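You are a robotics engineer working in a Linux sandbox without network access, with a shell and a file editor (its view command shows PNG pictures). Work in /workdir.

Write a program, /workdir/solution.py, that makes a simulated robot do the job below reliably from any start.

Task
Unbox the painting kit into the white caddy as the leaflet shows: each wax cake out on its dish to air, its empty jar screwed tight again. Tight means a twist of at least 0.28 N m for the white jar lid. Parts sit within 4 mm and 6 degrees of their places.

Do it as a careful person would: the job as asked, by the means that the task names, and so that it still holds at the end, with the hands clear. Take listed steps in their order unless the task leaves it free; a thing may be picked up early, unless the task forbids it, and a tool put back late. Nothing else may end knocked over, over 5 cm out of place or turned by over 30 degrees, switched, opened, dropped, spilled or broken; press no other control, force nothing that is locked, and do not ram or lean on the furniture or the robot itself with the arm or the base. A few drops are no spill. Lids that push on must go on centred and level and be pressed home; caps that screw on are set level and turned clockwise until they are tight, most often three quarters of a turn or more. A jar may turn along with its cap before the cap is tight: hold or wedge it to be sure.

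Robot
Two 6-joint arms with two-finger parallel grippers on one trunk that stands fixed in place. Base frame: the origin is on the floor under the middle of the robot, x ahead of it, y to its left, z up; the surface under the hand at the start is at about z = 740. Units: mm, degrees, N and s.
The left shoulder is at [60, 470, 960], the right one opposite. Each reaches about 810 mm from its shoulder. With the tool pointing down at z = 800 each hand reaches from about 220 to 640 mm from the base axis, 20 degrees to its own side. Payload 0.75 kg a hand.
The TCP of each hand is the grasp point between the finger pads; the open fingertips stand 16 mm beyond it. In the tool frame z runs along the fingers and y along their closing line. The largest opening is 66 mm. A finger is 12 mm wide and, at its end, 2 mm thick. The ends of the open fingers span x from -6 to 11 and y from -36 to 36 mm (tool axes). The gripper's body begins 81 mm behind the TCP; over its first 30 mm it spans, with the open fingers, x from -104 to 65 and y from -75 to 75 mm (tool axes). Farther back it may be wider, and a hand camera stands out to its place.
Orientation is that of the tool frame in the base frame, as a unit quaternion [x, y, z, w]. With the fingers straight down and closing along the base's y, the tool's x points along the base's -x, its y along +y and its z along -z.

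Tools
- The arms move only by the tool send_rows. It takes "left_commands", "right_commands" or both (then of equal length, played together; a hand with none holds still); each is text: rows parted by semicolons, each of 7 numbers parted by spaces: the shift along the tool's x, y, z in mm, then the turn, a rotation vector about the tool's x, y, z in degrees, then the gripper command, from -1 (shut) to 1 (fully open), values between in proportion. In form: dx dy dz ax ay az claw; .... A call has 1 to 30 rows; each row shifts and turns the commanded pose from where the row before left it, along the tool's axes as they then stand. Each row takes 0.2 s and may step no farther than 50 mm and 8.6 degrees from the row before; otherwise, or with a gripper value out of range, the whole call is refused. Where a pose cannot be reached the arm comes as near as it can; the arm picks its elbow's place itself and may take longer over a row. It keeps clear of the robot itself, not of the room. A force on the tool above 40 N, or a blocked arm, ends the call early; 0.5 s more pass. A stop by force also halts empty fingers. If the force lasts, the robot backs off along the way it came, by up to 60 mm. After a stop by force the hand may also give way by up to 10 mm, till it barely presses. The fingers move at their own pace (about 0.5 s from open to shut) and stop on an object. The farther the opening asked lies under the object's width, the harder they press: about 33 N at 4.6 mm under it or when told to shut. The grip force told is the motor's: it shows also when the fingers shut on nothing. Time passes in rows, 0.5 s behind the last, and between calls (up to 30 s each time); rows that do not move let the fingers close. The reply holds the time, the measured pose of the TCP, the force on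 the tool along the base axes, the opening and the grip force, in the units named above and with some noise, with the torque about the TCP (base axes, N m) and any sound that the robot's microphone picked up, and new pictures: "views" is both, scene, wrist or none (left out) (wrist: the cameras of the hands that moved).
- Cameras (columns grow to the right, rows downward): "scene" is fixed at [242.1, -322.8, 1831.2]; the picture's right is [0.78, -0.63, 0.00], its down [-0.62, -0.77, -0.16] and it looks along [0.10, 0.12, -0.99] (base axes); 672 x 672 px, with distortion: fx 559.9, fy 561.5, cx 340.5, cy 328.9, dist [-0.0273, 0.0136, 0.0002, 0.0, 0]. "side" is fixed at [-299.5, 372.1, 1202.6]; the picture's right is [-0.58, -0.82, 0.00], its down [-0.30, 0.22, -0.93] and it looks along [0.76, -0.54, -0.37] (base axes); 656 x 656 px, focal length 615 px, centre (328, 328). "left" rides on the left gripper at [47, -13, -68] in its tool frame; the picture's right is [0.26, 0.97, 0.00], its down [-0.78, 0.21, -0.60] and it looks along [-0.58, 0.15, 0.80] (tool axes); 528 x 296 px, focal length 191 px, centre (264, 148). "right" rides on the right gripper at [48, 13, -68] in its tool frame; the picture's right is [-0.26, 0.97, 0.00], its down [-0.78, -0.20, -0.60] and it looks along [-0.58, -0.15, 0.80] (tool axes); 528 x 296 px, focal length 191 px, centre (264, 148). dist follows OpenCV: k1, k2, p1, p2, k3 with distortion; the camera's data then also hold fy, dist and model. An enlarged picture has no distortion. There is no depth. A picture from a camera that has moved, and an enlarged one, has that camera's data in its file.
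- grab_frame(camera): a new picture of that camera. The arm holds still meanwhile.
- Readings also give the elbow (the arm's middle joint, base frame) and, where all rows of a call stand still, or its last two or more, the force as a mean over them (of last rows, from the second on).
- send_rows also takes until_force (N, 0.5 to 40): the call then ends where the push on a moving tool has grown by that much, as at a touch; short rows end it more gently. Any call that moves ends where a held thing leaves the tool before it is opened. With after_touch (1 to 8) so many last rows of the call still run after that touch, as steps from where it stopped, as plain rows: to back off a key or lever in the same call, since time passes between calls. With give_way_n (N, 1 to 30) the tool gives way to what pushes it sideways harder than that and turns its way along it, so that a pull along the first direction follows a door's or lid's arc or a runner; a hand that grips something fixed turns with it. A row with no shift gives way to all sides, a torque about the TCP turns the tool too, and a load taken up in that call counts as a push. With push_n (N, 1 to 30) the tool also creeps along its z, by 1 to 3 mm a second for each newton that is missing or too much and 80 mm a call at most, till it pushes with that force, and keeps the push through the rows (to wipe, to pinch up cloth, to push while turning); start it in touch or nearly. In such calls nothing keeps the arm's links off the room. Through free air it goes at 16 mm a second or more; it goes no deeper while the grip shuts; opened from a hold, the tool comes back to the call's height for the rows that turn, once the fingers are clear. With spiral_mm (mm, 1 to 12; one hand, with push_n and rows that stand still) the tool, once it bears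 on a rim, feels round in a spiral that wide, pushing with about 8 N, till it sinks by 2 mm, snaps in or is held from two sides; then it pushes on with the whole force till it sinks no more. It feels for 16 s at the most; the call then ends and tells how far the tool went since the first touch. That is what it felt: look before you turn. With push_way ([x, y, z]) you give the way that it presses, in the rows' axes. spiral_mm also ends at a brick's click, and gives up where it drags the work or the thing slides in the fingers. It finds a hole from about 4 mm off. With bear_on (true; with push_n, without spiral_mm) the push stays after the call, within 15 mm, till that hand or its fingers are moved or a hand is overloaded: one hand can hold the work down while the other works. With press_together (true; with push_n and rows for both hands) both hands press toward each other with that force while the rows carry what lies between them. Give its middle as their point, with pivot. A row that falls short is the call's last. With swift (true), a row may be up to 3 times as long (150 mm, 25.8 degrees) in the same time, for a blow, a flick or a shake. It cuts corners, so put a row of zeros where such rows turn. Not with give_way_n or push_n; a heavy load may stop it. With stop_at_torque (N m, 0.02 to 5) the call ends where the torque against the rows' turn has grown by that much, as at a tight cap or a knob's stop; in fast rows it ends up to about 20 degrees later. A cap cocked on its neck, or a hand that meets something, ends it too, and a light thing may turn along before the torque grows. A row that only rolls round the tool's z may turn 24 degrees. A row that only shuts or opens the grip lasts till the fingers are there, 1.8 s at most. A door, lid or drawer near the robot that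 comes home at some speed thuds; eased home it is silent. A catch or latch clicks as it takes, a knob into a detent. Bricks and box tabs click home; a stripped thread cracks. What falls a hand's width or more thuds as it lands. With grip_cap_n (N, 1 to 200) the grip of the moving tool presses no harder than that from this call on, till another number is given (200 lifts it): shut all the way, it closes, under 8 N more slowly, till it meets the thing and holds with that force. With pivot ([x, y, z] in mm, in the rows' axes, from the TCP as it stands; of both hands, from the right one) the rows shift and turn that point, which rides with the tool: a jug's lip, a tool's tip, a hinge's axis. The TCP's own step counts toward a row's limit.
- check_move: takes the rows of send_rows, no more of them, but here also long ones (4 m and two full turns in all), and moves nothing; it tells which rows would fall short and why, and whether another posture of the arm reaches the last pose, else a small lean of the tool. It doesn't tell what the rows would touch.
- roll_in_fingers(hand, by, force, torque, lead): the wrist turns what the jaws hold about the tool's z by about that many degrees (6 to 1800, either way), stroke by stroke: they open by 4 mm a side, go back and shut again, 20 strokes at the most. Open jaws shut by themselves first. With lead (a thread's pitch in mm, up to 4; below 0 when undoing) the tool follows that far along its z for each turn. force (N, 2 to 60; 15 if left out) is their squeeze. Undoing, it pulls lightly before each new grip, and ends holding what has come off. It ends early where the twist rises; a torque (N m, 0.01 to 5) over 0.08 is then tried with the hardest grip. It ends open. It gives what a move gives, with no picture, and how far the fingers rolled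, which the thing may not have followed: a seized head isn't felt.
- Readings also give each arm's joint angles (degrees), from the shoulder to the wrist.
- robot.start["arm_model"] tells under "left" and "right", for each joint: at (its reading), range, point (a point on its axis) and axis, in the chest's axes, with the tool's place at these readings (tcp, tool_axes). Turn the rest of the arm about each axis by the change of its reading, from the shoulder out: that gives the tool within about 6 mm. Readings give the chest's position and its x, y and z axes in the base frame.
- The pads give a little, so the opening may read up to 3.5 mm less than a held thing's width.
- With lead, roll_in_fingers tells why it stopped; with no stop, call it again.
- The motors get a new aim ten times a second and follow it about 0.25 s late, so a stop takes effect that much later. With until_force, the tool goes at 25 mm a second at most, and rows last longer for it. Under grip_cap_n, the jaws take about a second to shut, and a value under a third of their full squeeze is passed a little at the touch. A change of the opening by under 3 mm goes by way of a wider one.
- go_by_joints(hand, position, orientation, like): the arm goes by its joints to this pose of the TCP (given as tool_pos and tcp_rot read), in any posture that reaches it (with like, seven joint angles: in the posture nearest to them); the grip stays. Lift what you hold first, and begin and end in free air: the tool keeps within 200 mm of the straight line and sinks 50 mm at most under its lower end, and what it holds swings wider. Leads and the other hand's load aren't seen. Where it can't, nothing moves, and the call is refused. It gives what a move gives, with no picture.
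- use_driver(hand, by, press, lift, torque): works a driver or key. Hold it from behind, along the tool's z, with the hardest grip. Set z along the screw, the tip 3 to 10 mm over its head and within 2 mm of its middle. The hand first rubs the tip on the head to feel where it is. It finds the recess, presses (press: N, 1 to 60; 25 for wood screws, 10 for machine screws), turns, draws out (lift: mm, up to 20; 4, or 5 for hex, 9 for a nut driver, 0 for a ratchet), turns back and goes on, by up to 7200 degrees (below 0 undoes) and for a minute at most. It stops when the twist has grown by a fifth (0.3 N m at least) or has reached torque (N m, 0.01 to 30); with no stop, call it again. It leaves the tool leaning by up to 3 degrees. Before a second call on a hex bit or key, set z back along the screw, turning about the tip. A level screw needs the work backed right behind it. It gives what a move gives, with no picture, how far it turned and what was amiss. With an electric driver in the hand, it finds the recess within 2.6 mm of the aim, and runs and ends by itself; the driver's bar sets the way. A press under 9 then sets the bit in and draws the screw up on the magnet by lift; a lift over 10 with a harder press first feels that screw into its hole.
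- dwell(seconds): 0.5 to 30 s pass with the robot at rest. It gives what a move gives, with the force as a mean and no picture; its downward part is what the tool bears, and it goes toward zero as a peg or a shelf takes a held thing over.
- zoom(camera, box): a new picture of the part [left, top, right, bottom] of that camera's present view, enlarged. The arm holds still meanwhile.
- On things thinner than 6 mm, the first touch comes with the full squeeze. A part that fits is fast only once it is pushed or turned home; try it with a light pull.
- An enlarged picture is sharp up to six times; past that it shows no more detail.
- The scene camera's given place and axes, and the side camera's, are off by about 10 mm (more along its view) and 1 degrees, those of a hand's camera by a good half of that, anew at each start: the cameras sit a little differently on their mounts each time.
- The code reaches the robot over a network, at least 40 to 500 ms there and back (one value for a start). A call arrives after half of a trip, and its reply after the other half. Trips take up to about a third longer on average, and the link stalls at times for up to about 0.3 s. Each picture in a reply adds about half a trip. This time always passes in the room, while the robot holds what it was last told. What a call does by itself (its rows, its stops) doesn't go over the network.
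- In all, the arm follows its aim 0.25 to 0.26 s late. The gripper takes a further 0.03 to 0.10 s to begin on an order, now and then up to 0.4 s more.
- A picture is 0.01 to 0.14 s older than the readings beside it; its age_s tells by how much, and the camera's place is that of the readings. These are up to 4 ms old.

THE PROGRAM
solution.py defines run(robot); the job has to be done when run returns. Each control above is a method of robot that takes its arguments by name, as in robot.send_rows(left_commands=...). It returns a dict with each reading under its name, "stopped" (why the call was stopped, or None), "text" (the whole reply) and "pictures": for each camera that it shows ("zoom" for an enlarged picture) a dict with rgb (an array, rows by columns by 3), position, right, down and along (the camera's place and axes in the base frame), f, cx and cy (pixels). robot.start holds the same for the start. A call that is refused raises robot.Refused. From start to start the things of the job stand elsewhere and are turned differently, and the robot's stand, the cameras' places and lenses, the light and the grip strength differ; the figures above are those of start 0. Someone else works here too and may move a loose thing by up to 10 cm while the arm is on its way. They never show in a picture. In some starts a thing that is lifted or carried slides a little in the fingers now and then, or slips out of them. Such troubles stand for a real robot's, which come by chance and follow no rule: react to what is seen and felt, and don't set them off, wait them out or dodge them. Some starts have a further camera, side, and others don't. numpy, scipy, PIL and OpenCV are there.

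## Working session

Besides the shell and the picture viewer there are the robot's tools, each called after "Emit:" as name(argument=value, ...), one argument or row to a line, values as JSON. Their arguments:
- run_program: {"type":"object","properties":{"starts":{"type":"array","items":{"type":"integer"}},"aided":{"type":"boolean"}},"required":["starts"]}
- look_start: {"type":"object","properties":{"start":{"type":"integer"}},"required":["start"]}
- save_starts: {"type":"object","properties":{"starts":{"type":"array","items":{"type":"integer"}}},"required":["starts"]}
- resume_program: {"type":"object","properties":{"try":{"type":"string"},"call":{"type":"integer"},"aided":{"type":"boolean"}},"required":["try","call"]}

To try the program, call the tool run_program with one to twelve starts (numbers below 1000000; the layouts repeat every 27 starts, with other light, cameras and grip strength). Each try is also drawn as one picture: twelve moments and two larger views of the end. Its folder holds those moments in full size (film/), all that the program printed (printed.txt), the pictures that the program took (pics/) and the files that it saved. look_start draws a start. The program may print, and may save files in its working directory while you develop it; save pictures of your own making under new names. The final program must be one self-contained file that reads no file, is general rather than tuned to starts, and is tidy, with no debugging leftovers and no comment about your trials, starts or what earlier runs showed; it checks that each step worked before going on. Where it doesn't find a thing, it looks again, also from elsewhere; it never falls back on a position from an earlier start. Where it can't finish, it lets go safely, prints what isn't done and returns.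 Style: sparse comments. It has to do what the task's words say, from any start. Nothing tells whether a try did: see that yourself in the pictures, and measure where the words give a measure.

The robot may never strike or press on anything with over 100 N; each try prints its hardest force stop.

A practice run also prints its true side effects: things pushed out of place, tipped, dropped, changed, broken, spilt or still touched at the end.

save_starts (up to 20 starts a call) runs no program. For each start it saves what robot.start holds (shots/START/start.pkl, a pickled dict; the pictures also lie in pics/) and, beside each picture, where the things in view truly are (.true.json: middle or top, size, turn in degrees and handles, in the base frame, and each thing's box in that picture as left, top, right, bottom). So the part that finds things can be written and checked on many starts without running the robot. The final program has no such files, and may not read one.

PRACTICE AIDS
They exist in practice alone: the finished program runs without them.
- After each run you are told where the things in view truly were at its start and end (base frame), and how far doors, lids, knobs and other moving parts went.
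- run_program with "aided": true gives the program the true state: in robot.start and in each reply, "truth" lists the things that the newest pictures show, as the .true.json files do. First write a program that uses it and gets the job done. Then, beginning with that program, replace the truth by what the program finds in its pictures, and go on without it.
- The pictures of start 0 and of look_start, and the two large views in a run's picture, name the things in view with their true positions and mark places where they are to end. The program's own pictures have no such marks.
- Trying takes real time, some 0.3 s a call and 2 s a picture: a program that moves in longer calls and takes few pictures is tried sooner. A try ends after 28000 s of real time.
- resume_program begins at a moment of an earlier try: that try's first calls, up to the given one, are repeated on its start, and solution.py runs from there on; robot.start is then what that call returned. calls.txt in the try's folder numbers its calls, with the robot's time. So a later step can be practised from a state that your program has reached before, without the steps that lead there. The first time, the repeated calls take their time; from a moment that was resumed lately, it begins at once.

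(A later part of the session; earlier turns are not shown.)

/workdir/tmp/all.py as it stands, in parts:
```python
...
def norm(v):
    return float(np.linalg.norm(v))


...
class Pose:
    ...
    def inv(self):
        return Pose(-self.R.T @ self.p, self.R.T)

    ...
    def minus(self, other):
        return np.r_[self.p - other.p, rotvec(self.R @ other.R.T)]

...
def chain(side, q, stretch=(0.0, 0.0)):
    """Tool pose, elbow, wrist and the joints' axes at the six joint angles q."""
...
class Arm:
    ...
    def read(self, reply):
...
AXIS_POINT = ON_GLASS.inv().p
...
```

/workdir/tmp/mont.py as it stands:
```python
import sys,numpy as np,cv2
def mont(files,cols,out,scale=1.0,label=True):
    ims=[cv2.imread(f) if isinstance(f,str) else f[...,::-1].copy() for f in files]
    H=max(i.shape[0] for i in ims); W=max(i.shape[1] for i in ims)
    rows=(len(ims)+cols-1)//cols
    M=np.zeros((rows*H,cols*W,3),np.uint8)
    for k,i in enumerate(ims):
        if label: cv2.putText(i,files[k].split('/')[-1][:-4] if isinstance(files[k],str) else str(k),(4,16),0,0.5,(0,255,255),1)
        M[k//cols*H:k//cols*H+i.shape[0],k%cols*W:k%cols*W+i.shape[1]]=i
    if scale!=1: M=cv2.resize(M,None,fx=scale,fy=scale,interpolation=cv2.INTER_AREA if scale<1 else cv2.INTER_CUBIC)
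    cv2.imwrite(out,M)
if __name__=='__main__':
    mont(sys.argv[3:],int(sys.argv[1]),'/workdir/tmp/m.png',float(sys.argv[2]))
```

View /workdir/tmp/m.png

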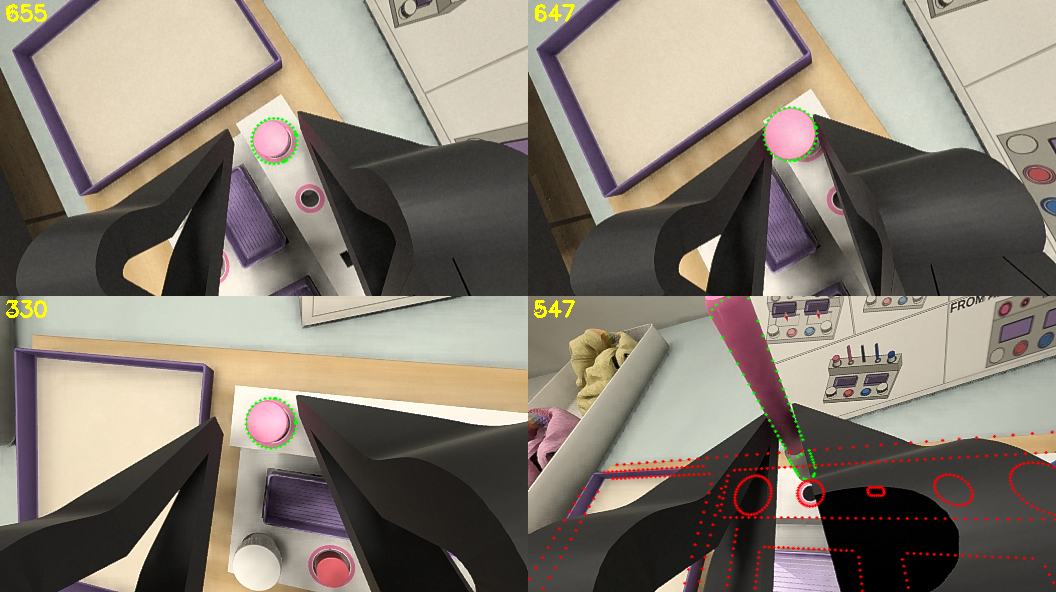

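```bash
cd /workdir; awk '/^TRANSFER 725/,/^TROUBLE 870/' runs/022_start29/out.txt | grep -v "^     " | cut -c1-470 | head -24; echo ==32; grep "^TRANSFER\|^TROUBLE\|=>\|^   !\|CRASH\|^END\|^SURVEY" runs/022_start32/out.txt | sed 's/ q \[.*//' | cut -c1-150
```

```text
TRANSFER 725 t 1143.3 real 1777 pink pen right -24 68 [ -43.25 -227.64  777.4 ] -> [ 65.  52. 817.] final 3+2 q [ 44.  20. 128. -47.  31.  82.] [ 64.  55.  71. -87.  56. -60.]
  look 728 right  [ 0.04  0.03  0.35 -0.02 -0.03 -0.08] F [0.3 0.4 1.6]
  seek pink pen q 0.85 shown 0.90 tint 0.84 [ -42.57 -227.75  777.56] tilt 90.0 err [ 0.43  0.25 -0.44] true tilt 90 yaw 90.0 
  settle [ 1.21 -2.92 -2.33] -> [ 0.33  0.4  -1.03  0.13 -0.23  0.38] 0.4 in 2 F [0.4 0.4 0.4]
  settle [0.13 0.88 0.79] -> [ 0.13  0.88  0.79 -0.05 -0.18  0.41] 0.4 in 0 F [0.5 1.4 1.8]
  look 733 right  [-0.02  0.03  0.01 -0.    0.02  0.  ] F [0.5 1.4 1.8]
  seek pink pen q 0.89 shown 0.87 tint 0.87 [ -43.13 -227.92  777.63] tilt 90.0 err [-0.13  0.08 -0.37] true tilt 90 yaw 90.0 
  settle [-0.41  0.72  0.85] -> [-0.41  0.72  0.85 -0.05 -0.22  0.19] 0.9 in 0 F [0.5 1.4 1.8]
  grip 734 (0, 20) 8.6 19.4 F [-0.1 -0.1  2.8]
  look 738 right  [-0.03 -0.08 -0.23 -0.06 -0.01 -0.08] F [-1.6 -6.6  1.4]
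  hold q 0.68 shown 0.39 d [ 0.03  0.09  0.19  0.13 -0.09  0.33] w 8.7 [ 66.79  52.18 883.23] tilt 0.5 err [-0.21  0.18 -1.77] true tilt 2 yaw -108.0
  look 740 right  [-0.09  0.14 -0.09 -0.03  0.    0.04] F [ 0.6 -0.2  1.7]
  hold q 0.65 shown 0.39 d [ 0.02  0.01  0.1   0.02 -0.04  0.05] w 8.7 [ 65.99  52.2  866.12] tilt 0.6 err [-0.01  0.2  -1.88] true tilt 3 yaw -108.0
  ease False (43.7, 0.5) (0.8 -0.4 48.9 F0) (0.6 -0.0 46.1 F2) (0.1 -0.5 42.2 F2) (0.7 1.2 41.3 F1) (0.0 2.5 39.9 F1) (0.7 -1.3 36.2 F1) (0.8 0.8 32.5 F2) (0.8 1.4 31.3 F1) (0.2 -0.4 29.0 F1) (0.8 1.5 29.8 F2) (0.9 2.3 29.5 F1) (-0.1 -0.5 26.5 F-0) (0.8 1.0 28.2 F3) (0.3 0.7 27.2 F2) (0.1 -0.4 26.8 F2) (0.7 1.3 27.9 F1) (0.8 1.4 28.2 F1) (-0.1 -0.3 25.9 F1) (-0.0 -0.5 25.9 F1)
  look 761 right  [-0.08  0.08 -0.13 -0.    0.01 -0.08] F [-2.8 -6.3  1.6]
  hold q 0.83 shown 0.40 d [ 2.77 -0.09  0.86 -0.07  1.48 -0.16] w 8.7 [ 66.99  53.07 869.62] tilt 1.7 err [0.99 0.07 0.62] true tilt 1 yaw -108.0
  ease False (43.7, 0.5) (3.9 1.0 52.5 F0) (2.6 -0.6 49.3 F1) (1.2 -1.6 47.0 F1) (0.6 -1.4 47.1 F2) (0.6 1.0 48.4 F1) (1.6 -0.7 46.9 F-0) (1.4 -1.6 45.7 F1) (0.2 -1.0 44.4 F1) (-0.3 -0.7 41.7 F1) (-0.4 -0.8 39.8 F2) (1.0 1.7 36.1 F2) (1.6 2.2 33.5 F1) (1.5 1.9 31.6 F2) (1.4 -0.7 28.3 F2) (1.9 2.4 30.5 F1) (1.6 1.8 29.4 F-0) (1.3 0.9 28.0 F1) (0.7 0.5 28.3 F2) (0.3 0.1 28.3 F1) (0.3 -0.1 28.3 F1) (-0.6 -0.5 28.3 F1) (-0.9 -0.4 28.3 F0)
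  look 785 right  [ 0.16 -0.01 -0.08 -0.11 -0.04  0.05] F [1.  0.7 0.3]
  hold q 0.83 shown 0.40 d [-0.38 -0.05 -0.16 -0.06  0.12 -0.13] w 8.7 [ 65.44  51.23 867.99] tilt 0.3 err [ 0.44  0.23 -0.01] true tilt 0 yaw -108.0
  ease False (43.7, 0.5) (1.9 -0.7 50.8 F0) (1.3 -0.2 49.8 F1) (0.7 -1.4 45.8 F2) (0.6 0.9 47.5 F1) (0.7 1.5 47.7 F1) (-0.2 0.7 46.3 F1) (-0.6 0.0 44.3 F0) (0.4 -0.6 43.1 F2) (-0.3 -1.5 38.8 F2) (1.1 0.9 35.2 F2) (1.0 0.3 33.9 F2) (1.0 0.1 32.6 F2) (0.7 0.5 31.4 F1) (0.2 0.4 30.6 F1) (0.2 0.0 30.1 F2) (0.2 -0.0 30.0 F3) (0.3 -0.9 28.8 F2) (0.6 1.6 28.1 F2) (0.8 1.7 27.8 F2) (0.8 1.6 27.8 F2) (1.0 1.7 27.5 F4)
  look 808 right  [-0.1  -0.01  0.11  0.02 -0.01 -0.09] F [-2.8 -4.8  2. ]
  hold q 0.82 shown 0.39 d [-0.09 -0.01 -0.1  -0.01  0.05 -0.02] w 8.7 [ 65.36  53.21 867.23] tilt 0.2 err [0.36 0.21 0.23] true tilt 0 yaw -108.0
  ease False (43.7, 0.5) (-0.8 1.4 49.8 F0) (-0.8 1.9 48.8 F1) (0.6 0.4 47.7 F2) (0.1 -0.6 46.2 F2) (-0.3 1.4 45.2 F1) (-0.2 1.0 44.8 F2) (-0.3 0.5 44.0 F0) (0.0 0.2 43.9 F1) (0.4 -0.2 43.7 F1) (0.1 -1.0 40.9 F2) (1.4 1.2 38.1 F2) (1.5 1.8 36.2 F1) (0.1 2.8 35.1 F1) (-1.1 -1.4 30.3 F0) (1.1 1.0 31.4 F1) (1.1 1.2 31.1 F1) (0.5 0.3 30.1 F1) (0.4 0.2 29.9 F1) (-0.9 -0.2 27.4 F0) (-0.2 -0.7 27.2 F1) (0.7 0.7 28.6 F2)
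  look 831 right  [-0.07 -0.1   0.06 -0.06 -0.02 -0.04] F [-3.  -5.8  2. ]
==32
SURVEY 12 t 6.0 C [470. -55.   0.] []
TRANSFER 12 t 6.0 real 65 pink wax cake left 12 12 [-104.79  329.69  758.  ] -> [-61.  36. 766.] final 0+1
  => placed [1.68 0.09 0.01]
TRANSFER 38 t 71.1 real 135 blue wax cake left 34 34 [-104.81  233.8   758.  ] -> [-61. -36. 766.] final 0+1
  => placed [0.52 0.06 0.02]
TRANSFER 59 t 105.8 real 182 jar left 12 12 [-112.12  367.26  768.5 ] -> [-61.  105.  772.5] final 0+0
  => placed [0.75 0.29 0.1 ]
TRANSFER 115 t 194.5 real 328 jar right 12 12 [-155.02   73.24  764.49] -> [ -61.  -105.   772.5] final 0+0
  => placed [0.43 0.09 0.03]
TRANSFER 165 t 277.2 real 453 lilac tray left 25 25 [-45.93 308.9  761.01] -> [ -1.  62. 768.] final 0+1
  => placed [1.23 0.08 0.15]
TRANSFER 188 t 314.1 real 510 lilac tray left 15 15 [ 55.05 209.89 760.99] -> [-137.   30.  757.]  3+0
  => down [1.02 0.04 0.15]
TRANSFER 209 t 358.0 real 573 lilac tray right 0 0 [-137.07   31.02  756.96] -> [ -1. -62. 768.] final 0+0
  => placed [1.47 0.07 0.05]
TRANSFER 233 t 393.9 real 615 pink tube right 46 46 [  96.93 -305.92  780.  ] -> [ 65. 105. 803.] final 0+1
TROUBLE 331 Trouble the pink tube does not go into its place
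SURVEY 351 t 520.9 C [470. -55.   0.] []
TRANSFER 351 t 520.9 real 805 pink tube right 46 46 [-134.64 -122.08  775.9 ] -> [ 65. 105. 803.] final 0+1
  => placed [0.54 0.01 0.04]
TRANSFER 383 t 563.2 real 873 blue tube right 30 28 [ 169.39 -307.59  752.5 ] -> [-137.  -120.   761.5]  1+0
  => down [ 1.07  0.05 90.03]
TRANSFER 404 t 616.2 real 921 blue tube right 50 -40 [-137.47 -120.96  761.45] -> [  65. -105.  803.] final 0+6
  => placed [0.77 0.13 0.11]
TRANSFER 457 t 674.7 real 995 pink pen right -24 68 [ -42.98 -227.88  777.4 ] -> [ 65.  52. 817.] final 3+2
TROUBLE 469 Trouble the caddy is not where it was
TROUBLE 469 Trouble there is no room to set the pink pen down
TROUBLE 469 Trouble there is no room to set the pink pen down
TROUBLE 469 Trouble there is no room to set the pink pen down
   ! 470 send_rows ["stopped in row 18 (right hand): the force on the tool changed by as much as was asked; the commanded pose now lies on the row's l
SURVEY 484 t 719.3 C [470. -55.   0.] [('caddy', array([-7.09, 10.89,  0.  ])), ('left carton', array([-24.99, 280.42,   0.  ])), ('right carton', arr
TRANSFER 484 t 719.3 real 1065 pink pen right 44 45 [ 55.11  67.52 816.93] -> [ 54.71  66.65 817.  ] final 0+0
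TROUBLE 486 Replan the pink pen is in its place already
TRANSFER 486 t 730.9 real 1073 blue pen right -29 68 [ -43.04 -337.94  777.4 ] -> [ 60.88 -37.16 817.  ] final 5+2
TROUBLE 497 Trouble the caddy is not where it was
TROUBLE 497 Trouble there is no room to set the blue pen down
TROUBLE 497 Trouble there is no room to set the blue pen down
TROUBLE 497 Trouble there is no room to set the blue pen down
   ! 498 send_rows ["stopped in row 17 (right hand): the force on the tool changed by as much as was asked; the commanded pose now lies on the row's l
SURVEY 510 t 771.8 C [470. -55.   0.] [('caddy', array([-7.09, 10.89,  0.  ])), ('left carton', array([-24.99, 280.42,   0.  ])), ('right carton', arr
TRANSFER 510 t 771.8 real 1136 blue pen right 45 45 [ 60.47 -37.23 816.87] -> [ 60.88 -37.16 817.  ] final 0+0
TROUBLE 513 Trouble the blue pen is not to be seen
SURVEY 525 t 795.2 C [470. -55.   0.] [('caddy', array([-7.09, 10.89,  0.  ])), ('left carton', array([-24.99, 280.42,   0.  ])), ('right carton', arr
TRANSFER 525 t 795.2 real 1170 blue pen right 45 45 [ 60.45 -37.24 816.87] -> [ 60.88 -37.16 817.  ] final 0+0
TROUBLE 528 Replan the blue pen is in its place already
TRANSFER 528 t 806.3 real 1181 tweezers right -45 45 [ -42.75 -282.43  773.5 ] -> [ 57.79  14.74 817.  ] final 8+0
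  => placed [0.57 0.01 0.11]
SURVEY 571 t 856.3 C [470. -55.   0.] [('caddy', array([-7.09, 10.89,  0.  ])), ('left carton', array([-24.99, 280.42,   0.  ])), ('right carton', arr
END 856.3 571 []
```

```bash
cd /workdir; python3 - <<'EOF'
import pickle,numpy as np
for s in (32,):
    L=pickle.load(open(f'runs/022_start{s}/log.pkl','rb')); last={}
    for k,e in enumerate(L):
        for t in e['r'].get('truth') or []:
            if t['name'] in('white desk caddy','purple kit carton','upturned carton top','unboxing project board'):
                v=(t['centre'][:2],t['yaw'])
                if last.get(t['name'])!=v: print(s,k+1,t['name'],v); last[t['name']]=v
EOF
```

```text
32 1 upturned carton top ([445.0, -337.0], -90.0)
32 1 purple kit carton ([445.0, 227.0], -90.0)
32 1 white desk caddy ([470.0, -55.0], -90.0)
32 13 unboxing project board ([445.0, -55.0], -90.0)
32 36 white desk caddy ([471.0, -55.0], -90.0)
32 465 upturned carton top ([445.0, -338.0], -90.0)
32 474 white desk caddy ([463.0, -44.0], -87.0)
```

```bash
cd /workdir; cat > tmp/t12.py <<'EOF'
exec(open('/workdir/tmp/lib.py').read())
L=pickle.load(open('runs/022_start29/log.pkl','rb'))
n='right'
for k in list(range(740,760))+list(range(567,584)):
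    e,b=L[k],L[k-1]
    if e['c']!='send_rows': continue
    da=e['aim'][n]-b['aim'][n]; dq=e['q'][n]-b['q'][n]
    st=chain(-1,e['aim'][n])[0].minus(chain(-1,b['aim'][n])[0])
    print(k+1,'cmd %.1f/%.2f'%(norm(st[:3]),norm(st[3:])),'daim',da,'dq',dq,'lead',e['aim'][n]-e['q'][n],'Fz',e['r']['right_ft_force'][2])
EOF
python3 tmp/t12.py | sed 's/  */ /g'
```

```text
741 cmd 2.2/0.20 daim [ 0.01 0.23 0.07 -0.25 0.06 0.58] dq [ 0.01 0.15 0.47 -0.77 -0.22 1.3 ] lead [-0.02 -0.35 0.08 -0.61 -0.34 0.45] Fz 2.1
742 cmd 2.2/0.10 daim [ 0.06 0.26 -0.03 -0.1 0.1 0.33] dq [ 0.01 0.36 0.02 -0.07 -0.09 0.06] lead [ 0.04 -0.45 0.03 -0.65 -0.15 0.72] Fz 1.6
743 cmd 3.8/0.87 daim [ 0.05 0.34 -0.89 -0.13 0.11 0.39] dq [ 0.02 0.37 -0.51 0.02 0.05 0.26] lead [ 0.06 -0.48 -0.34 -0.8 -0.09 0.85] Fz 1.3
744 cmd 5.8/0.58 daim [ 0.03 0.03 0.86 -0.18 0.09 0.38] dq [ 0.1 0.17 0.02 -0.2 0.06 0.93] lead [-0.01 -0.63 0.49 -0.78 -0.06 0.3 ] Fz 0.8
745 cmd 7.6/0.53 daim [-0.52 0.32 0.33 -0.4 -0.01 0.59] dq [-0.19 0.13 0.52 -0.3 -0.01 0.15] lead [-0.34 -0.44 0.3 -0.88 -0.07 0.74] Fz 1.2
746 cmd 7.0/1.05 daim [ 0.37 0.55 -1.27 -0.16 0.08 0.35] dq [ 0.17 0.85 -0.71 -0.29 0.3 0.46] lead [-0.15 -0.74 -0.26 -0.75 -0.29 0.63] Fz 2.1
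747 cmd 7.2/0.58 daim [ 0.02 0.29 0.69 -0.24 -0.05 0.49] dq [ 0.02 0.13 0.11 -0.3 0.03 0.93] lead [-0.15 -0.57 0.32 -0.69 -0.37 0.2 ] Fz 1.2
748 cmd 1.4/0.23 daim [ 0. -0.03 0.27 -0.05 -0.05 0.02] dq [-0.03 0.01 0.4 -0.11 -0.09 -0.01] lead [-0.12 -0.62 0.2 -0.63 -0.34 0.23] Fz 1.2
749 cmd 5.0/0.81 daim [ 0.02 0.31 -1.06 -0.05 -0.03 0.08] dq [ 0.03 0.17 -0.47 0. -0.1 -0.41] lead [-0.13 -0.48 -0.39 -0.68 -0.26 0.72] Fz 1.6
750 cmd 5.2/0.72 daim [-0. -0.18 0.96 0.02 0.01 0.07] dq [-0. 0.08 -0.04 -0.11 -0.07 0.34] lead [-0.13 -0.74 0.61 -0.55 -0.18 0.45] Fz 1.3
751 cmd 1.5/0.17 daim [-0.01 -0.22 0.43 -0.01 0.02 0.07] dq [-0.02 -0.04 0.66 -0.21 0.01 0.26] lead [-0.12 -0.92 0.39 -0.36 -0.17 0.25] Fz -0.3
752 cmd 6.0/1.06 daim [ 0.01 0.43 -1.35 -0.03 0.01 0.15] dq [-0.01 0.06 -0.42 0.11 0.02 -0.1 ] lead [-0.1 -0.55 -0.55 -0.49 -0.19 0.5 ] Fz 3.0
753 cmd 6.1/0.92 daim [ 0.02 -0.12 0.98 0.07 0.03 -0.06] dq [0.02 0.01 0.14 0.01 0.02 0.34] lead [-0.1 -0.67 0.29 -0.43 -0.18 0.1 ] Fz 1.5
754 cmd 0.3/0.16 daim [-0. -0.05 0.07 0.06 0.01 -0.17] dq [-0.01 -0.02 0.09 0.07 0.04 -0.4 ] lead [-0.09 -0.7 0.27 -0.44 -0.21 0.34] Fz 2.1
755 cmd 6.9/0.94 daim [ 0.02 0.08 -1.1 0.07 0.01 -0.09] dq [-0. 0.1 -0.47 0.21 -0.01 -0.1 ] lead [-0.07 -0.72 -0.36 -0.58 -0.2 0.34] Fz 0.7
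756 cmd 4.9/0.73 daim [ 0.01 -0.15 0.89 -0.03 0.01 0.01] dq [-0. -0. -0.07 0.08 0.01 -0.1 ] lead [-0.06 -0.87 0.6 -0.69 -0.2 0.46] Fz 1.2
757 cmd 1.0/0.13 daim [ 0.01 -0.17 0.33 -0.05 0. 0.04] dq [ 0.01 0.02 0.37 -0.04 0.02 0.22] lead [-0.06 -1.06 0.56 -0.7 -0.23 0.28] Fz 0.7
758 cmd 1.5/0.08 daim [ 0.01 0.22 -0.1 -0.1 -0.02 0.07] dq [ 0.03 -0. 0.18 -0.39 -0.01 0.05] lead [-0.08 -0.84 0.27 -0.41 -0.23 0.3 ] Fz 0.8
759 cmd 45.0/1.16 daim [-0.1 -4.9 0.02 2.98 0.4 -4.59] dq [ 0.01 -3.66 0.39 2.74 -0.01 -4.03] lead [-0.19 -2.08 -0.11 -0.16 0.18 -0.26] Fz -3.2
760 cmd 18.6/0.77 daim [-0.02 2.64 -0.97 -1.54 0.03 1.6 ] dq [-0.02 0.99 -0.32 -1.23 0.11 1.15] lead [-0.19 -0.42 -0.75 -0.48 0.09 0.19] Fz 1.6
568 cmd 5.5/0.60 daim [ 0.42 0.44 -0.74 0.18 -0.22 -0.11] dq [ 0.06 0.23 -0.57 0.4 -0.17 -0.43] lead [ 0.14 -0.61 -0.61 0.48 -0.44 -0.18] Fz 2.3
569 cmd 4.3/0.53 daim [ 0.04 -0.16 0.73 0.01 -0.07 0.05] dq [ 0.05 -0.01 0.37 0.1 -0.44 0.16] lead [ 0.13 -0.76 -0.25 0.39 -0.07 -0.28] Fz 0.6
570 cmd 0.7/0.09 daim [ 0.03 -0.03 0.1 0.03 0.01 -0.05] dq [ 0.02 0.03 0.05 -0.19 -0.02 0.22] lead [ 0.14 -0.83 -0.2 0.61 -0.04 -0.56] Fz 0.2
571 cmd 1.1/0.08 daim [ 0.03 0.08 0.03 0.14 -0.04 -0.18] dq [ 0.05 0.01 0.01 -0.02 0.19 -0.23] lead [ 0.12 -0.76 -0.18 0.78 -0.27 -0.51] Fz 0.7
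572 cmd 0.6/0.05 daim [-0.02 0.11 -0.09 0.1 -0.01 -0.07] dq [ 0. 0.1 0. 0.06 0.1 -0.01] lead [ 0.09 -0.75 -0.26 0.83 -0.38 -0.57] Fz 0.8
573 cmd 6.9/0.75 daim [-0.38 0.15 -0.76 0.08 -0.02 -0.07] dq [ 0.01 0.12 -0.36 0.46 -0.41 -0.31] lead [-0.3 -0.72 -0.66 0.45 0.01 -0.34] Fz 2.0
574 cmd 5.1/0.64 daim [-0.04 -0.25 0.92 0.07 0.02 -0.13] dq [ 0.01 0.03 0.19 0.41 -0.06 -0.67] lead [-0.35 -1. 0.06 0.11 0.09 0.21] Fz 0.2
575 cmd 1.3/0.15 daim [-0.07 -0.18 0.28 -0.01 0.04 0.02] dq [-0.02 -0.01 0.03 -1.02 0.14 1.11] lead [-0.4 -1.17 0.32 1.11 -0.01 -0.88] Fz -1.1
576 cmd 1.3/0.06 daim [ 0.01 0.09 0.1 0.3 -0.1 -0.29] dq [-0.02 -0. 0.1 0. 0.02 -0.01] lead [-0.37 -1.08 0.31 1.4 -0.13 -1.16] Fz 0.9
577 cmd 0.8/0.07 daim [ 0.02 0.1 -0.03 0.21 -0.05 -0.18] dq [-0.07 0.02 0.01 0.08 0.01 -0.12] lead [-0.28 -0.99 0.28 1.53 -0.2 -1.22] Fz 0.0
578 cmd 5.3/0.42 daim [ 0.45 0.07 -0.03 0.14 -0.05 -0.08] dq [ 0.02 0.01 0.01 1.31 -0.03 -0.98] lead [ 0.15 -0.93 0.24 0.35 -0.22 -0.32] Fz 1.4
579 cmd 5.3/0.42 daim [-0.44 -0.07 0.09 -0.16 0.03 0.06] dq [-0.09 0.01 0.17 -0.22 0.01 0.15] lead [-0.2 -1.01 0.16 0.41 -0.21 -0.41] Fz 0.4
580 cmd 3.9/0.34 daim [ 0.35 0.12 -0.09 -0.08 -0.06 0.03] dq [-0.01 -0.01 0.05 -0.21 -0.01 0.08] lead [ 0.16 -0.88 0.01 0.54 -0.26 -0.47] Fz 2.0
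581 cmd 7.0/0.90 daim [ 0.07 0.16 -1.03 -0.05 -0.06 0.05] dq [ 0.19 0.01 -0.1 -0.47 -0.04 0.37] lead [ 0.04 -0.73 -0.91 0.96 -0.27 -0.79] Fz 0.5
582 cmd 3.8/0.30 daim [-0.33 0.09 -0.13 0.05 0.04 -0.04] dq [-0.02 0.07 -0.66 -0.09 0.09 0.11] lead [-0.27 -0.71 -0.38 1.09 -0.32 -0.94] Fz -0.2
583 cmd 25.2/0.32 daim [-0.1 -3.03 0.84 -2. 1.55 2.2 ] dq [-0.09 -0.97 0.01 -1.59 1.28 1.87] lead [-0.28 -2.77 0.45 0.67 -0.05 -0.61] Fz -3.7
584 cmd 8.5/0.18 daim [-0.01 0.71 0.41 1.09 -1.03 -1.23] dq [-0.19 -0.08 0.27 1.1 -0.38 -1.36] lead [-0.1 -1.98 0.59 0.66 -0.69 -0.48] Fz -1.0
```

```bash
cd /workdir; awk '/^SURVEY 182/,/^SURVEY 319/' runs/022_start29/out.txt | grep -v "^     \|look" | cut -c1-260 | head -64
```

```text
SURVEY 182 t 355.0 C [420. -55.   0.] []
  settle [-2.05 -1.57  1.63] -> [ 1.55  1.03 -0.09 -0.26 -0.12  0.18] 2.4 in 6 F [-0.1 -0.2 -0.7]
  settle [-2.62  0.82 -0.66] -> [ 0.07 -0.41 -1.47 -0.21  0.12 -0.16] 2.2 in 6 F [ 1.2  3.  -1.8]
  roll 203 [325.7   5.    3.    4. ] {'stop_at_torque': 0.25} True q5 162.3 tw 0.07 w 36.8 rel [-0.95 -4.87 -6.74] F [-2.8 -4.6 -0.8]
  gap 203 6.7 [-2.8 -4.6 -0.8] [1.7 1.6 2. ]
  gap 204 17.1 [ 2.8  4.5 -2.5] [ 1.  -0.5 -0.1]
  roll 206 [-323.4    7.5] {} True q5 -162.6 tw 0.0 w 36.8 rel [ -9.92  -6.75 -18.22] F [-1.2 -1.4  1.4]
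TROUBLE 206 Trouble the lid's thread did not catch
  settle [-0.96  0.72 -3.76] -> [ 0.    0.34  1.38 -0.14 -0.26  0.22] 0.9 in 4 F [ 1.7 -1.9 -1.5]
  settle [-1.29  0.24  2.66] -> [0.42 0.04 0.14 0.11 0.14 0.09] 0.6 in 3 F [ 3.5  3.1 -4. ]
  roll 218 [325.7   5.    3.    4. ] {'stop_at_torque': 0.25} True q5 162.3 tw 0.01 w 36.8 rel [-1.27 -5.45 -6.03] F [-3.8 -4.6  1.3]
  gap 218 6.0 [-3.8 -4.6  1.3] [ 1.  -0.4  0.6]
  gap 219 19.4 [ 2.9  4.3 -4.2] [ 1.7 -0.7 -0.4]
  roll 221 [-323.4    7.5] {} True q5 -162.3 tw 0.01 w 36.8 rel [ -7.97  -5.95 -23.16] F [-3.2 -3.4  1.4]
TROUBLE 221 Trouble the lid's thread did not catch
  settle [-1.26 -1.93 -4.21] -> [ 0.26  0.46  0.21  0.2   0.13 -0.15] 0.7 in 2 F [-1.4  0.5 -0.2]
  settle [0.59 2.7  1.44] -> [ 0.39 -0.18 -0.47 -0.08  0.23 -0.02] 0.7 in 4 F [ 1.   0.4 -2.7]
  roll 232 [325.5   5.    3.    4. ] {'stop_at_torque': 0.25} True q5 162.6 tw 0.03 w 36.8 rel [ 0.11  2.72 -6.44] F [-5.  -5.9  0.9]
  gap 232 6.4 [-5.  -5.9  0.9] [0.  2.  1.4]
  gap 233 20.9 [ 3.8  4.3 -4.7] [ 0.4 -0.2  0.1]
  roll 235 [-323.9    7.5] {} True q5 -162.2 tw 0.04 w 36.8 rel [ -9.7    4.57 -23.85] F [-2.  -0.9  1.9]
TROUBLE 235 Trouble the lid's thread did not catch
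  settle [-1.53 -1.31  1.73] -> [ 0.29 -0.38  1.   -0.03 -0.23  0.03] 0.7 in 1 F [-2.1  1.6 -1.1]
  settle [0.96 2.94 1.7 ] -> [-0.55  0.26 -0.    0.19  0.15  0.  ] 0.8 in 5 F [ 0.8  1.7 -0.8]
  roll 246 [325.6   5.    3.    4. ] {'stop_at_torque': 0.25} True q5 161.8 tw 0.07 w 36.8 rel [ 0.86 -0.13  0.15] F [-1.5 -2.1  2.4]
  gap 246 -0.2 [-1.5 -2.1  2.4] [ 0.   2.1 -0.9]
  gap 247 0.0 [ 4.  10.3  0.3] [-1.8 -6.2 -2.6]
  grip 249 (48,) 47.8 0.1 F [ 0.9  0.9 -0.3]
  roll 251 [-323.5    7.5] {} True q5 -162.7 tw -0.03 w 47.8 rel [-1.63  0.85 -4.4 ] F [-1.8 -2.2  2.3]
  settle [-2.06  3.97  1.82] -> [-2.28  1.29 -0.25 -0.17  0.16  0.42] 2.5 in 4 F [ 0.3  1.4 -2.6]
  grip 256 (0, 200) 36.5 31.1 F [0.9 2.1 0.2]
  strain False w 36.5 [(-163.2, 0.06, -0.0), (-161.6, 0.06, -0.0), (-159.7, 0.02, 0.03), (-157.8, 0.08, 0.05), (-155.7, 0.04, -0.01), (-153.5, 0.07, 0.01), (-151.8, 0.06, -0.02), (-149.6, 0.06, -0.01), (-147.7, 0.03, 0.03)]
  grip 265 (0, 12) 36.8 13.6 F [2.9 4.8 1. ]
   ! 268 send_rows ['stopped in row 16 (right hand): the torque grew by the amount asked; the commanded pose is now the measured one']
  roll 268 [309.6   4.    3. ] {'stop_at_torque': 0.15} False q5 150.2 tw -0.08 w 36.8 rel [ 0.92 -0.02  0.89] F [-0.3  1.4 -1.4]
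  grip 269 (48,) 47.8 0.1 F [ 1.5  1.6 -1.3]
  grip 270 (48,) 47.8 0.0 F [ 0.5  1.7 -0.2]
  roll 272 [-311.7    7.5] {} True q5 -162.1 tw -0.1 w 47.7 rel [ 1.97 -2.38  4.88] F [-3.4 -4.1 -2.2]
  settle [ 2.82 -5.34 -0.28] -> [ 0.48 -0.77 -3.97 -0.32  0.48 -0.05] 3.4 in 4 F [ 0.   1.2 -0.7]
  grip 277 (0, 200) 37.4 31.0 F [-2.5 -1.7  1.4]
  strain True w 37.2 [(-161.4, 0.04, -0.0), (-160.9, 0.15, 0.12), (-159.5, 0.32, 0.3), (-158.9, 0.36, 0.31), (-158.4, 0.35, 0.27), (-157.6, 0.37, 0.28), (-157.1, 0.36, 0.27), (-156.7, 0.41, 0.3), (-156.6, 0.4, 0.29), (-155.7, 0.41, 0.32), (-154.9, 0.39, 0.33),
  grip 289 (56,) 56.2 0.0 F [-0.8 -0.3 -0.1]
  hold q 0.67 shown 0.76 d [ 4.12 -0.01 -0.54  0.03  7.72 -0.  ] w 42.2 [-104.85  234.75  794.27] tilt 6.8 err [ 2.17 -0.07  0.78] true tilt 9 yaw -129.0
  hold q 0.59 shown 0.76 d [ 0.09 -0.   -0.02  0.03 -0.03  0.  ] w 42.2 [-102.1   229.88  777.96] tilt 1.0 err [ 1.89 -0.14  0.46] true tilt 7 yaw -129.0
  ease False (-0.3, 2.0) (-3.3 -3.9 9.1 F0) (-2.7 -3.4 7.7 F2) (-1.8 -0.1 5.8 F1) (0.3 -0.9 4.0 F2) (-0.2 -1.6 2.7 F2) (-0.2 -1.6 2.3 F5) (-0.1 -1.6 2.2 F5) (-0.1 -1.1 2.1 F10) (-0.1 -0.9 2.1 F12) (0.0 -0.7 2.1 F9) (0.1 -0.6 2.1 F9) (0.4 -0.5 2.1 F12)
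  grip 309 (55.2,) 55.2 0.0 F [-0.2 -0.7  0.8]
  seek jar q 0.87 shown 1.00 tint 1.00 [-100.1   232.94  768.31] tilt 0.1 err [ 0.9  -0.06 -0.19] true tilt 0 yaw -130.0 
  => down [206.25   3.81   0.13]
SURVEY 319 t 620.4 C [420. -55.   0.] []
```

```bash
cd /workdir; cat > tmp/t13.py <<'EOF'
exec(open('/workdir/tmp/lib.py').read())
L=pickle.load(open(sys.argv[1]+'/log.pkl','rb'))
hold=[Pose(*e['hold']) for e in L[:int(sys.argv[2])] if e.get('hold') and e.get('arm')=='left'][-1]
for k in map(int,sys.argv[3:]):
    e=L[k-1]; H=Pose(*e['pose']['left']); T=Pose(*e['pose']['right']); rel=(H*hold).inv()*T; g=(H*hold).R
    tr=[t for t in e['r'].get('truth') or []]
    print(k,e['c'],'rel',rel(AXIS_POINT),'axis',rel.R[:2,2]*57,'Fr',g.T@e['r'].get('right_ft_force',[0,0,0]),'q5',e['q']['right'][5].round(),'holder',H.p.round(1))
EOF
python3 tmp/t13.py runs/022_start29 170 168 169 170 171 172 173 199 200 201 202 203 215 216 217 218 229 230 231 232 243 244 245 246 | sed 's/  */ /g'; awk '/^TRANSFER 129/,/^SURVEY 182/' runs/022_start29/out.txt | grep "roll\|gap\|inside" | cut -c1-200
```

```text
168 send_rows rel [-262.16 253.53 6.99] axis [ -7.92 -42.39] Fr [-1.82 -1.93 -1.5 ] q5 -169.0 holder [-372.8 257.8 981.1]
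169 send_rows rel [-215.98 257.73 -89. ] axis [-10.59 -48.15] Fr [-1.15 -1.71 1.98] q5 -42.0 holder [-372.8 258.9 980.9]
170 send_rows rel [-190.41 259.24 -161.04] axis [-12.76 -51.08] Fr [-1.15 0.13 1.8 ] q5 5.0 holder [-372.8 259.3 980.8]
171 send_rows rel [-193.76 242.56 -225.13] axis [-11.14 -40.35] Fr [-0.42 -0.97 -3.35] q5 87.0 holder [-372.9 259.6 980.9]
172 send_rows rel [-188.75 258.64 -159.41] axis [-11.18 -40.35] Fr [ 0.12 -0.81 -3.53] q5 109.0 holder [-373. 259.7 981. ]
173 send_rows rel [-195.14 232.97 -98.12] axis [-21.55 -44.36] Fr [-3.35 -3.78 -1.43] q5 93.0 holder [-373. 259.7 981.1]
199 send_rows rel [ 2.37 -0.75 -16.5 ] axis [0.27 0.79] Fr [-1.89 -2.61 1.82] q5 -164.0 holder [ -61.5 136.5 1033.1]
200 send_rows rel [ 1.98 -2.08 -7.11] axis [-0.89 0.96] Fr [ 3.68 3.11 -6.6 ] q5 -164.0 holder [ -57.3 139.8 1033.2]
201 send_rows rel [-3.26 -8.1 -7.26] axis [-1.74 0.37] Fr [-5.13 -5.81 -1.14] q5 -16.0 holder [ -57.5 139.4 1034. ]
202 send_rows rel [-0.86 -6.75 -6.8 ] axis [-1.62 0.58] Fr [ 3.48 1. -5.4 ] q5 133.0 holder [ -55.1 141. 1034.4]
203 send_rows rel [-0.97 -4.77 -7.1 ] axis [-1.81 0.79] Fr [ 3.17 0.65 -4.38] q5 162.0 holder [ -54.7 141.8 1034.4]
215 send_rows rel [-0.34 -2.12 -6.47] axis [-0.51 0.09] Fr [ 3.66 3.02 -3.86] q5 -164.0 holder [ -58.7 139.6 1031.3]
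216 send_rows rel [-2.79 -6.88 -7.07] axis [-1.02 -0.29] Fr [-1.87 -2.98 -0.95] q5 -16.0 holder [ -59.1 140. 1033.5]
217 send_rows rel [-1.26 -5.39 -6.69] axis [-1.06 -0.03] Fr [ 4.17 2.46 -3.48] q5 133.0 holder [ -57.5 141.5 1034.1]
218 send_rows rel [-1.29 -5.34 -6.39] axis [-1.35 0.02] Fr [ 4.53 2.23 -3.43] q5 162.0 holder [ -56.9 141.7 1034.2]
229 send_rows rel [ 3.72 3.37 -9.99] axis [-0.58 0.41] Fr [ 4.41 3.9 -7.34] q5 -163.0 holder [ -55.9 142.3 1030. ]
230 send_rows rel [-0.78 -0.52 -6.56] axis [-0.57 -0.2 ] Fr [-3.22 -2.92 0.24] q5 -16.0 holder [ -59.2 139.3 1030.3]
231 send_rows rel [ 1.74 2.43 -6.74] axis [-0.42 -0.01] Fr [ 4.59 1.38 -6.2 ] q5 133.0 holder [ -56.4 141.8 1029.7]
232 send_rows rel [ 0.08 2.83 -6.81] axis [-0.62 0.31] Fr [ 5.8 2.14 -4.73] q5 163.0 holder [ -56.2 141.9 1029.8]
243 send_rows rel [ 0.62 -2.05 -6.48] axis [-0.22 0.32] Fr [ 3.14 2.99 -5.98] q5 -164.0 holder [ -59.2 139.2 1031. ]
244 send_rows rel [-2.59 -5.37 -6.58] axis [-0.51 -0.21] Fr [-3.16 -4.08 1.28] q5 -16.0 holder [ -60.4 137.9 1032.2]
245 send_rows rel [ 1.33 -0.4 -0.58] axis [0.15 0.52] Fr [ 5.12 6.12 -1.23] q5 132.0 holder [ -60.1 138.3 1031.7]
246 send_rows rel [ 0.84 -0.01 -0.21] axis [0.09 0.54] Fr [ 2.2 2.65 -0.76] q5 162.0 holder [ -60.1 138.4 1031.7]
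  inside blue wax cake [0.0, 1.0] [56.5  69.05 83.47] q [ 39.   8. 101.  51.  50. -77.] [ 47.  44.  98. -38. -88.  31.]
  roll 147 [131.    7.5] {} True q5 161.9 tw -0.03 w 55.6 rel [ -1.98  -2.27 -28.6 ] F [-2.4 -2.3  2. ]
  roll 151 [-20.   2.] {} True q5 145.1 tw -0.38 w 36.5 rel [ 0.84 -0.03  0.07] F [ 0.  -1.3  0.7]
  roll 153 [-307.1    7.     3. ] {} True q5 -163.4 tw -0.09 w 36.5 rel [ 0.68  0.08 -2.46] F [-3.1 -3.6  3.6]
  gap 153 2.5 [-3.1 -3.6  3.6] [ 2.2 -1.8 -1.2]
  gap 154 2.6 [ 3.8 11.4  0. ] [-1.  -6.2 -2. ]
  roll 158 [326.2   7.5] {} True q5 161.9 tw 0.01 w 47.8 rel [ 1.98  1.17 -4.  ] F [-2.4 -4.   1.3]
  roll 162 [-20.   2.] {} True q5 141.0 tw -0.05 w 36.9 rel [ 1.03 -0.18 -0.37] F [ 0.7  1.5 -0.3]
  roll 164 [-303.    7.    3.] {} True q5 -163.6 tw -0.03 w 36.9 rel [ 0.8   0.54 -4.27] F [-3.7 -3.5  1.8]
  gap 164 4.3 [-3.7 -3.5  1.8] [ 1.1 -0.7 -0.6]
  gap 165 18.0 [ 3.2  3.5 -2.7] [ 0.2 -0.8 -0.6]
```

```bash
cd /workdir; grep -h "strain True" runs/022_*/out.txt | cut -c1-520; grep -h -A3 "strain True" runs/022_*/out.txt | grep -A0 "hold" | cut -c1-200; cat src/f_overhead.py | sed -n 1,88p
```

```text
  strain True w 36.7 [(12.1, 0.02, 0.01), (12.7, 0.17, 0.13), (13.4, 0.42, 0.34), (13.4, 0.39, 0.31), (13.7, 0.46, 0.42)]
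  strain True w 37.1 [(27.7, 0.04, 0.02), (28.2, 0.2, 0.17), (28.9, 0.37, 0.26), (29.2, 0.38, 0.29), (29.6, 0.46, 0.39)]
  strain True w 36.7 [(36.7, -0.01, -0.01), (37.2, 0.18, 0.11), (38.0, 0.28, 0.18), (38.6, 0.44, 0.36), (38.7, 0.42, 0.31)]
  strain True w 37.2 [(-161.4, 0.04, -0.0), (-160.9, 0.15, 0.12), (-159.5, 0.32, 0.3), (-158.9, 0.36, 0.31), (-158.4, 0.35, 0.27), (-157.6, 0.37, 0.28), (-157.1, 0.36, 0.27), (-156.7, 0.41, 0.3), (-156.6, 0.4, 0.29), (-155.7, 0.41, 0.32), (-154.9, 0.39, 0.33), (-154.6, 0.45, 0.34)]
  strain True w 36.5 [(24.3, -0.02, -0.02), (24.9, 0.14, 0.11), (25.7, 0.37, 0.28), (26.0, 0.4, 0.31), (26.5, 0.46, 0.42)]
  strain True w 36.5 [(-44.5, -0.03, -0.01), (-44.3, 0.21, 0.16), (-44.0, 0.48, 0.39), (-44.0, 0.44, 0.37)]
  strain True w 36.8 [(28.8, -0.02, 0.04), (29.2, 0.21, 0.13), (29.9, 0.35, 0.28), (30.1, 0.39, 0.33), (30.6, 0.48, 0.39)]
  strain True w 36.8 [(27.1, -0.01, -0.01), (26.4, 0.23, 0.12), (25.7, 0.33, 0.22), (25.2, 0.35, 0.29), (25.0, 0.41, 0.31), (24.6, 0.47, 0.43)]
  hold q 0.91 shown 0.68 d [-0.27  0.04  0.2   0.04  0.04  0.02] w 41.7 [-61.29 107.65 801.92] tilt 0.4 err [-0.29 -0.35 -0.58] true tilt 0 yaw 143.0
--
  hold q 0.83 shown 0.71 d [-0.19 -0.01  0.29  0.01  0.08  0.  ] w 41.7 [-138.15  120.49  785.31] tilt 0.4 err [-0.15 -0.5  -0.19] true tilt 1 yaw 82.0
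--
  hold q 0.82 shown 0.72 d [ 0.31 -0.01  0.18 -0.02 -0.   -0.  ] w 41.5 [-111.06  337.53  792.12] tilt 0.4 err [-0.07  0.54 -0.38] true tilt 1 yaw 47.0
--
  hold q 0.67 shown 0.76 d [ 4.12 -0.01 -0.54  0.03  7.72 -0.  ] w 42.2 [-104.85  234.75  794.27] tilt 6.8 err [ 2.17 -0.07  0.78] true tilt 9 yaw -129.0
--
  hold q 0.86 shown 0.76 d [-0.44  0.    0.37  0.01  0.09  0.  ] w 41.6 [-61.17 105.99 802.38] tilt 0.2 err [-0.17 -0.   -0.12] true tilt 0 yaw -123.0
--
  hold q 0.75 shown 0.70 d [ 0.12  0.    0.09  0.01 -0.13 -0.01] w 41.6 [ -63.31 -103.61  801.51] tilt 0.3 err [-0.3   0.4   0.01] true tilt 1 yaw -93.0
--
  hold q 0.84 shown 0.68 d [-0.25  0.02  0.29  0.04  0.07  0.01] w 41.8 [-63.66 104.66 803.76] tilt 0.0 err [-0.66 -0.34 -0.74] true tilt 0 yaw -137.0
--
  hold q 0.86 shown 0.68 d [-0.07 -0.01  0.3  -0.02  0.05 -0.  ] w 41.8 [ -61.56 -104.44  804.17] tilt 0.2 err [-0.56 -0.45 -0.33] true tilt 0 yaw -141.0


# ---------------------------------------------------------------- the camera over the table

FIELD = vec(330, 580)


class Overhead:
    def __init__(self, rig):
        self.rig, self.gain = rig, 1.0
        self.to_work = Pose()

    def picture(self, box=None):
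        if box is None:
            view = View(self.rig.call("grab_frame", camera="scene")["pictures"]["scene"], self.gain)
        else:
            view = View(self.rig.call("zoom", camera="scene", box=[int(b) for b in box])["pictures"]["zoom"], self.gain)
        view.pose = self.to_work * view.told
        return view

    def locate(self):
        """Finds the work frame; tells whether that worked."""
        view = self.picture()
        view.pose = find_layout(view)[0].inv() * view.told
        fit = self.rig.site.fit_camera(view, vec(25, 25, 25, 1.5, 1.5, 1.5), (6, 5, 4, 3, 2, 2))
        if fit is None or fit.share < 0.5:
            return False
        view.pose = view.pose.nudged(fit.x)
        self.to_work = view.pose * view.told.inv()
        self.gain = self.rig.site.colour_gain([view])
        return True

    def base_frame(self):
        """The base frame's pose in the work frame, as far as this camera's data tell it."""
        told = View(self.rig.robot.start["pictures"]["scene"]).told.p
        turn = about_z(heading(self.to_work.R[:, 0]))
        return Pose((self.to_work(told) - turn @ told) * (1, 1, 0), turn)

    def mosaic(self, low=(-215, -470), high=(215, 470), tile=400.0, density=1.8):
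        """One view straight down from the camera's place, sharp between the corners low and high."""
        whole = self.picture()
        grid = np.mgrid[low[0]:high[0]:20j, low[1]:high[1]:40j, DECK:DECK + 1].reshape(3, -1).T
        uv = whole.project(grid)
        uv = uv[whole.inside(uv)]
        first, span = uv.min(0) - 4, np.ptp(uv, axis=0) + 8
        counts = np.ceil(span / (tile * whole.scale(grid.mean(0))))
        size = (span / counts).max() + 8
        tiles = []
        for cell in np.unique((uv - first) // (span / counts), axis=0):
            corner = np.clip(first + (cell + 0.5) * span / counts - size / 2, 0, whole.size - size)
            tiles.append(self.picture(np.r_[corner, corner + size]))
        return stitch(whole, tiles, density)

    def refine(self, view):
        """Trims the camera's pose by the caddy and the board."""
        site, base = self.rig.site, view.pose
        e = site.edges(view)
        fit = fit_edges(lambda x: [(view, e, base.nudged(x), True)], np.zeros(6), vec(15, 15, 15, 1, 1, 1), (5, 3, 2, 2))
        view.pose = base.nudged(fit.x)
        self.to_work = view.pose * base.inv() * self.to_work
        return fit


def intrinsics(view):
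    return np.array([[view.f, 0, view.c[0]], [0, view.f, view.c[1]], [0, 0, 1]])


def stitch(whole, tiles, density):
    """Blends enlarged parts into the whole view, turned straight down."""
    eye, (rows, columns) = whole.pose.p, (2 * FIELD * density).astype(int).tolist()
    view = View({"rgb": np.zeros((rows, columns, 3), np.uint8), "position": eye, "right": -Y, "down": -X, "along": -Z,
                 "f": (eye[2] - DECK) * density, "cx": (FIELD[1] - eye[1]) * density, "cy": (FIELD[0] - eye[0]) * density})

    def warp(img, part, onto, flags=cv2.INTER_LINEAR):
        H = intrinsics(part) @ part.pose.R.T @ onto.pose.R @ np.linalg.inv(intrinsics(onto))
        return cv2.warpPerspective(img, H, onto.size.astype(int).tolist(), flags=cv2.WARP_INVERSE_MAP | flags)

    total = np.full((rows, columns), 1e-9, np.float32)
    for part in [whole] + tiles:
        inner = np.pad(np.ones(part.size[::-1].astype(int) - 6, np.uint8), 3)
        weight = cv2.distanceTransform(inner, cv2.DIST_C, 3) ** 3 * np.float32(1e-8 if part is whole else 1)
        exposure = cv2.blur(warp(whole.img, whole, part) + 5, (151, 151)) / cv2.blur(part.img + 5, (151, 151))
        weight = warp(weight, part, view)
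        view.img += warp(part.img * exposure, part, view, cv2.INTER_CUBIC).clip(0) * weight[..., None]
        total += weight
    view.img /= total[..., None]
    view.hidden = (total < 1e-7).astype(np.float32)
    return view
```

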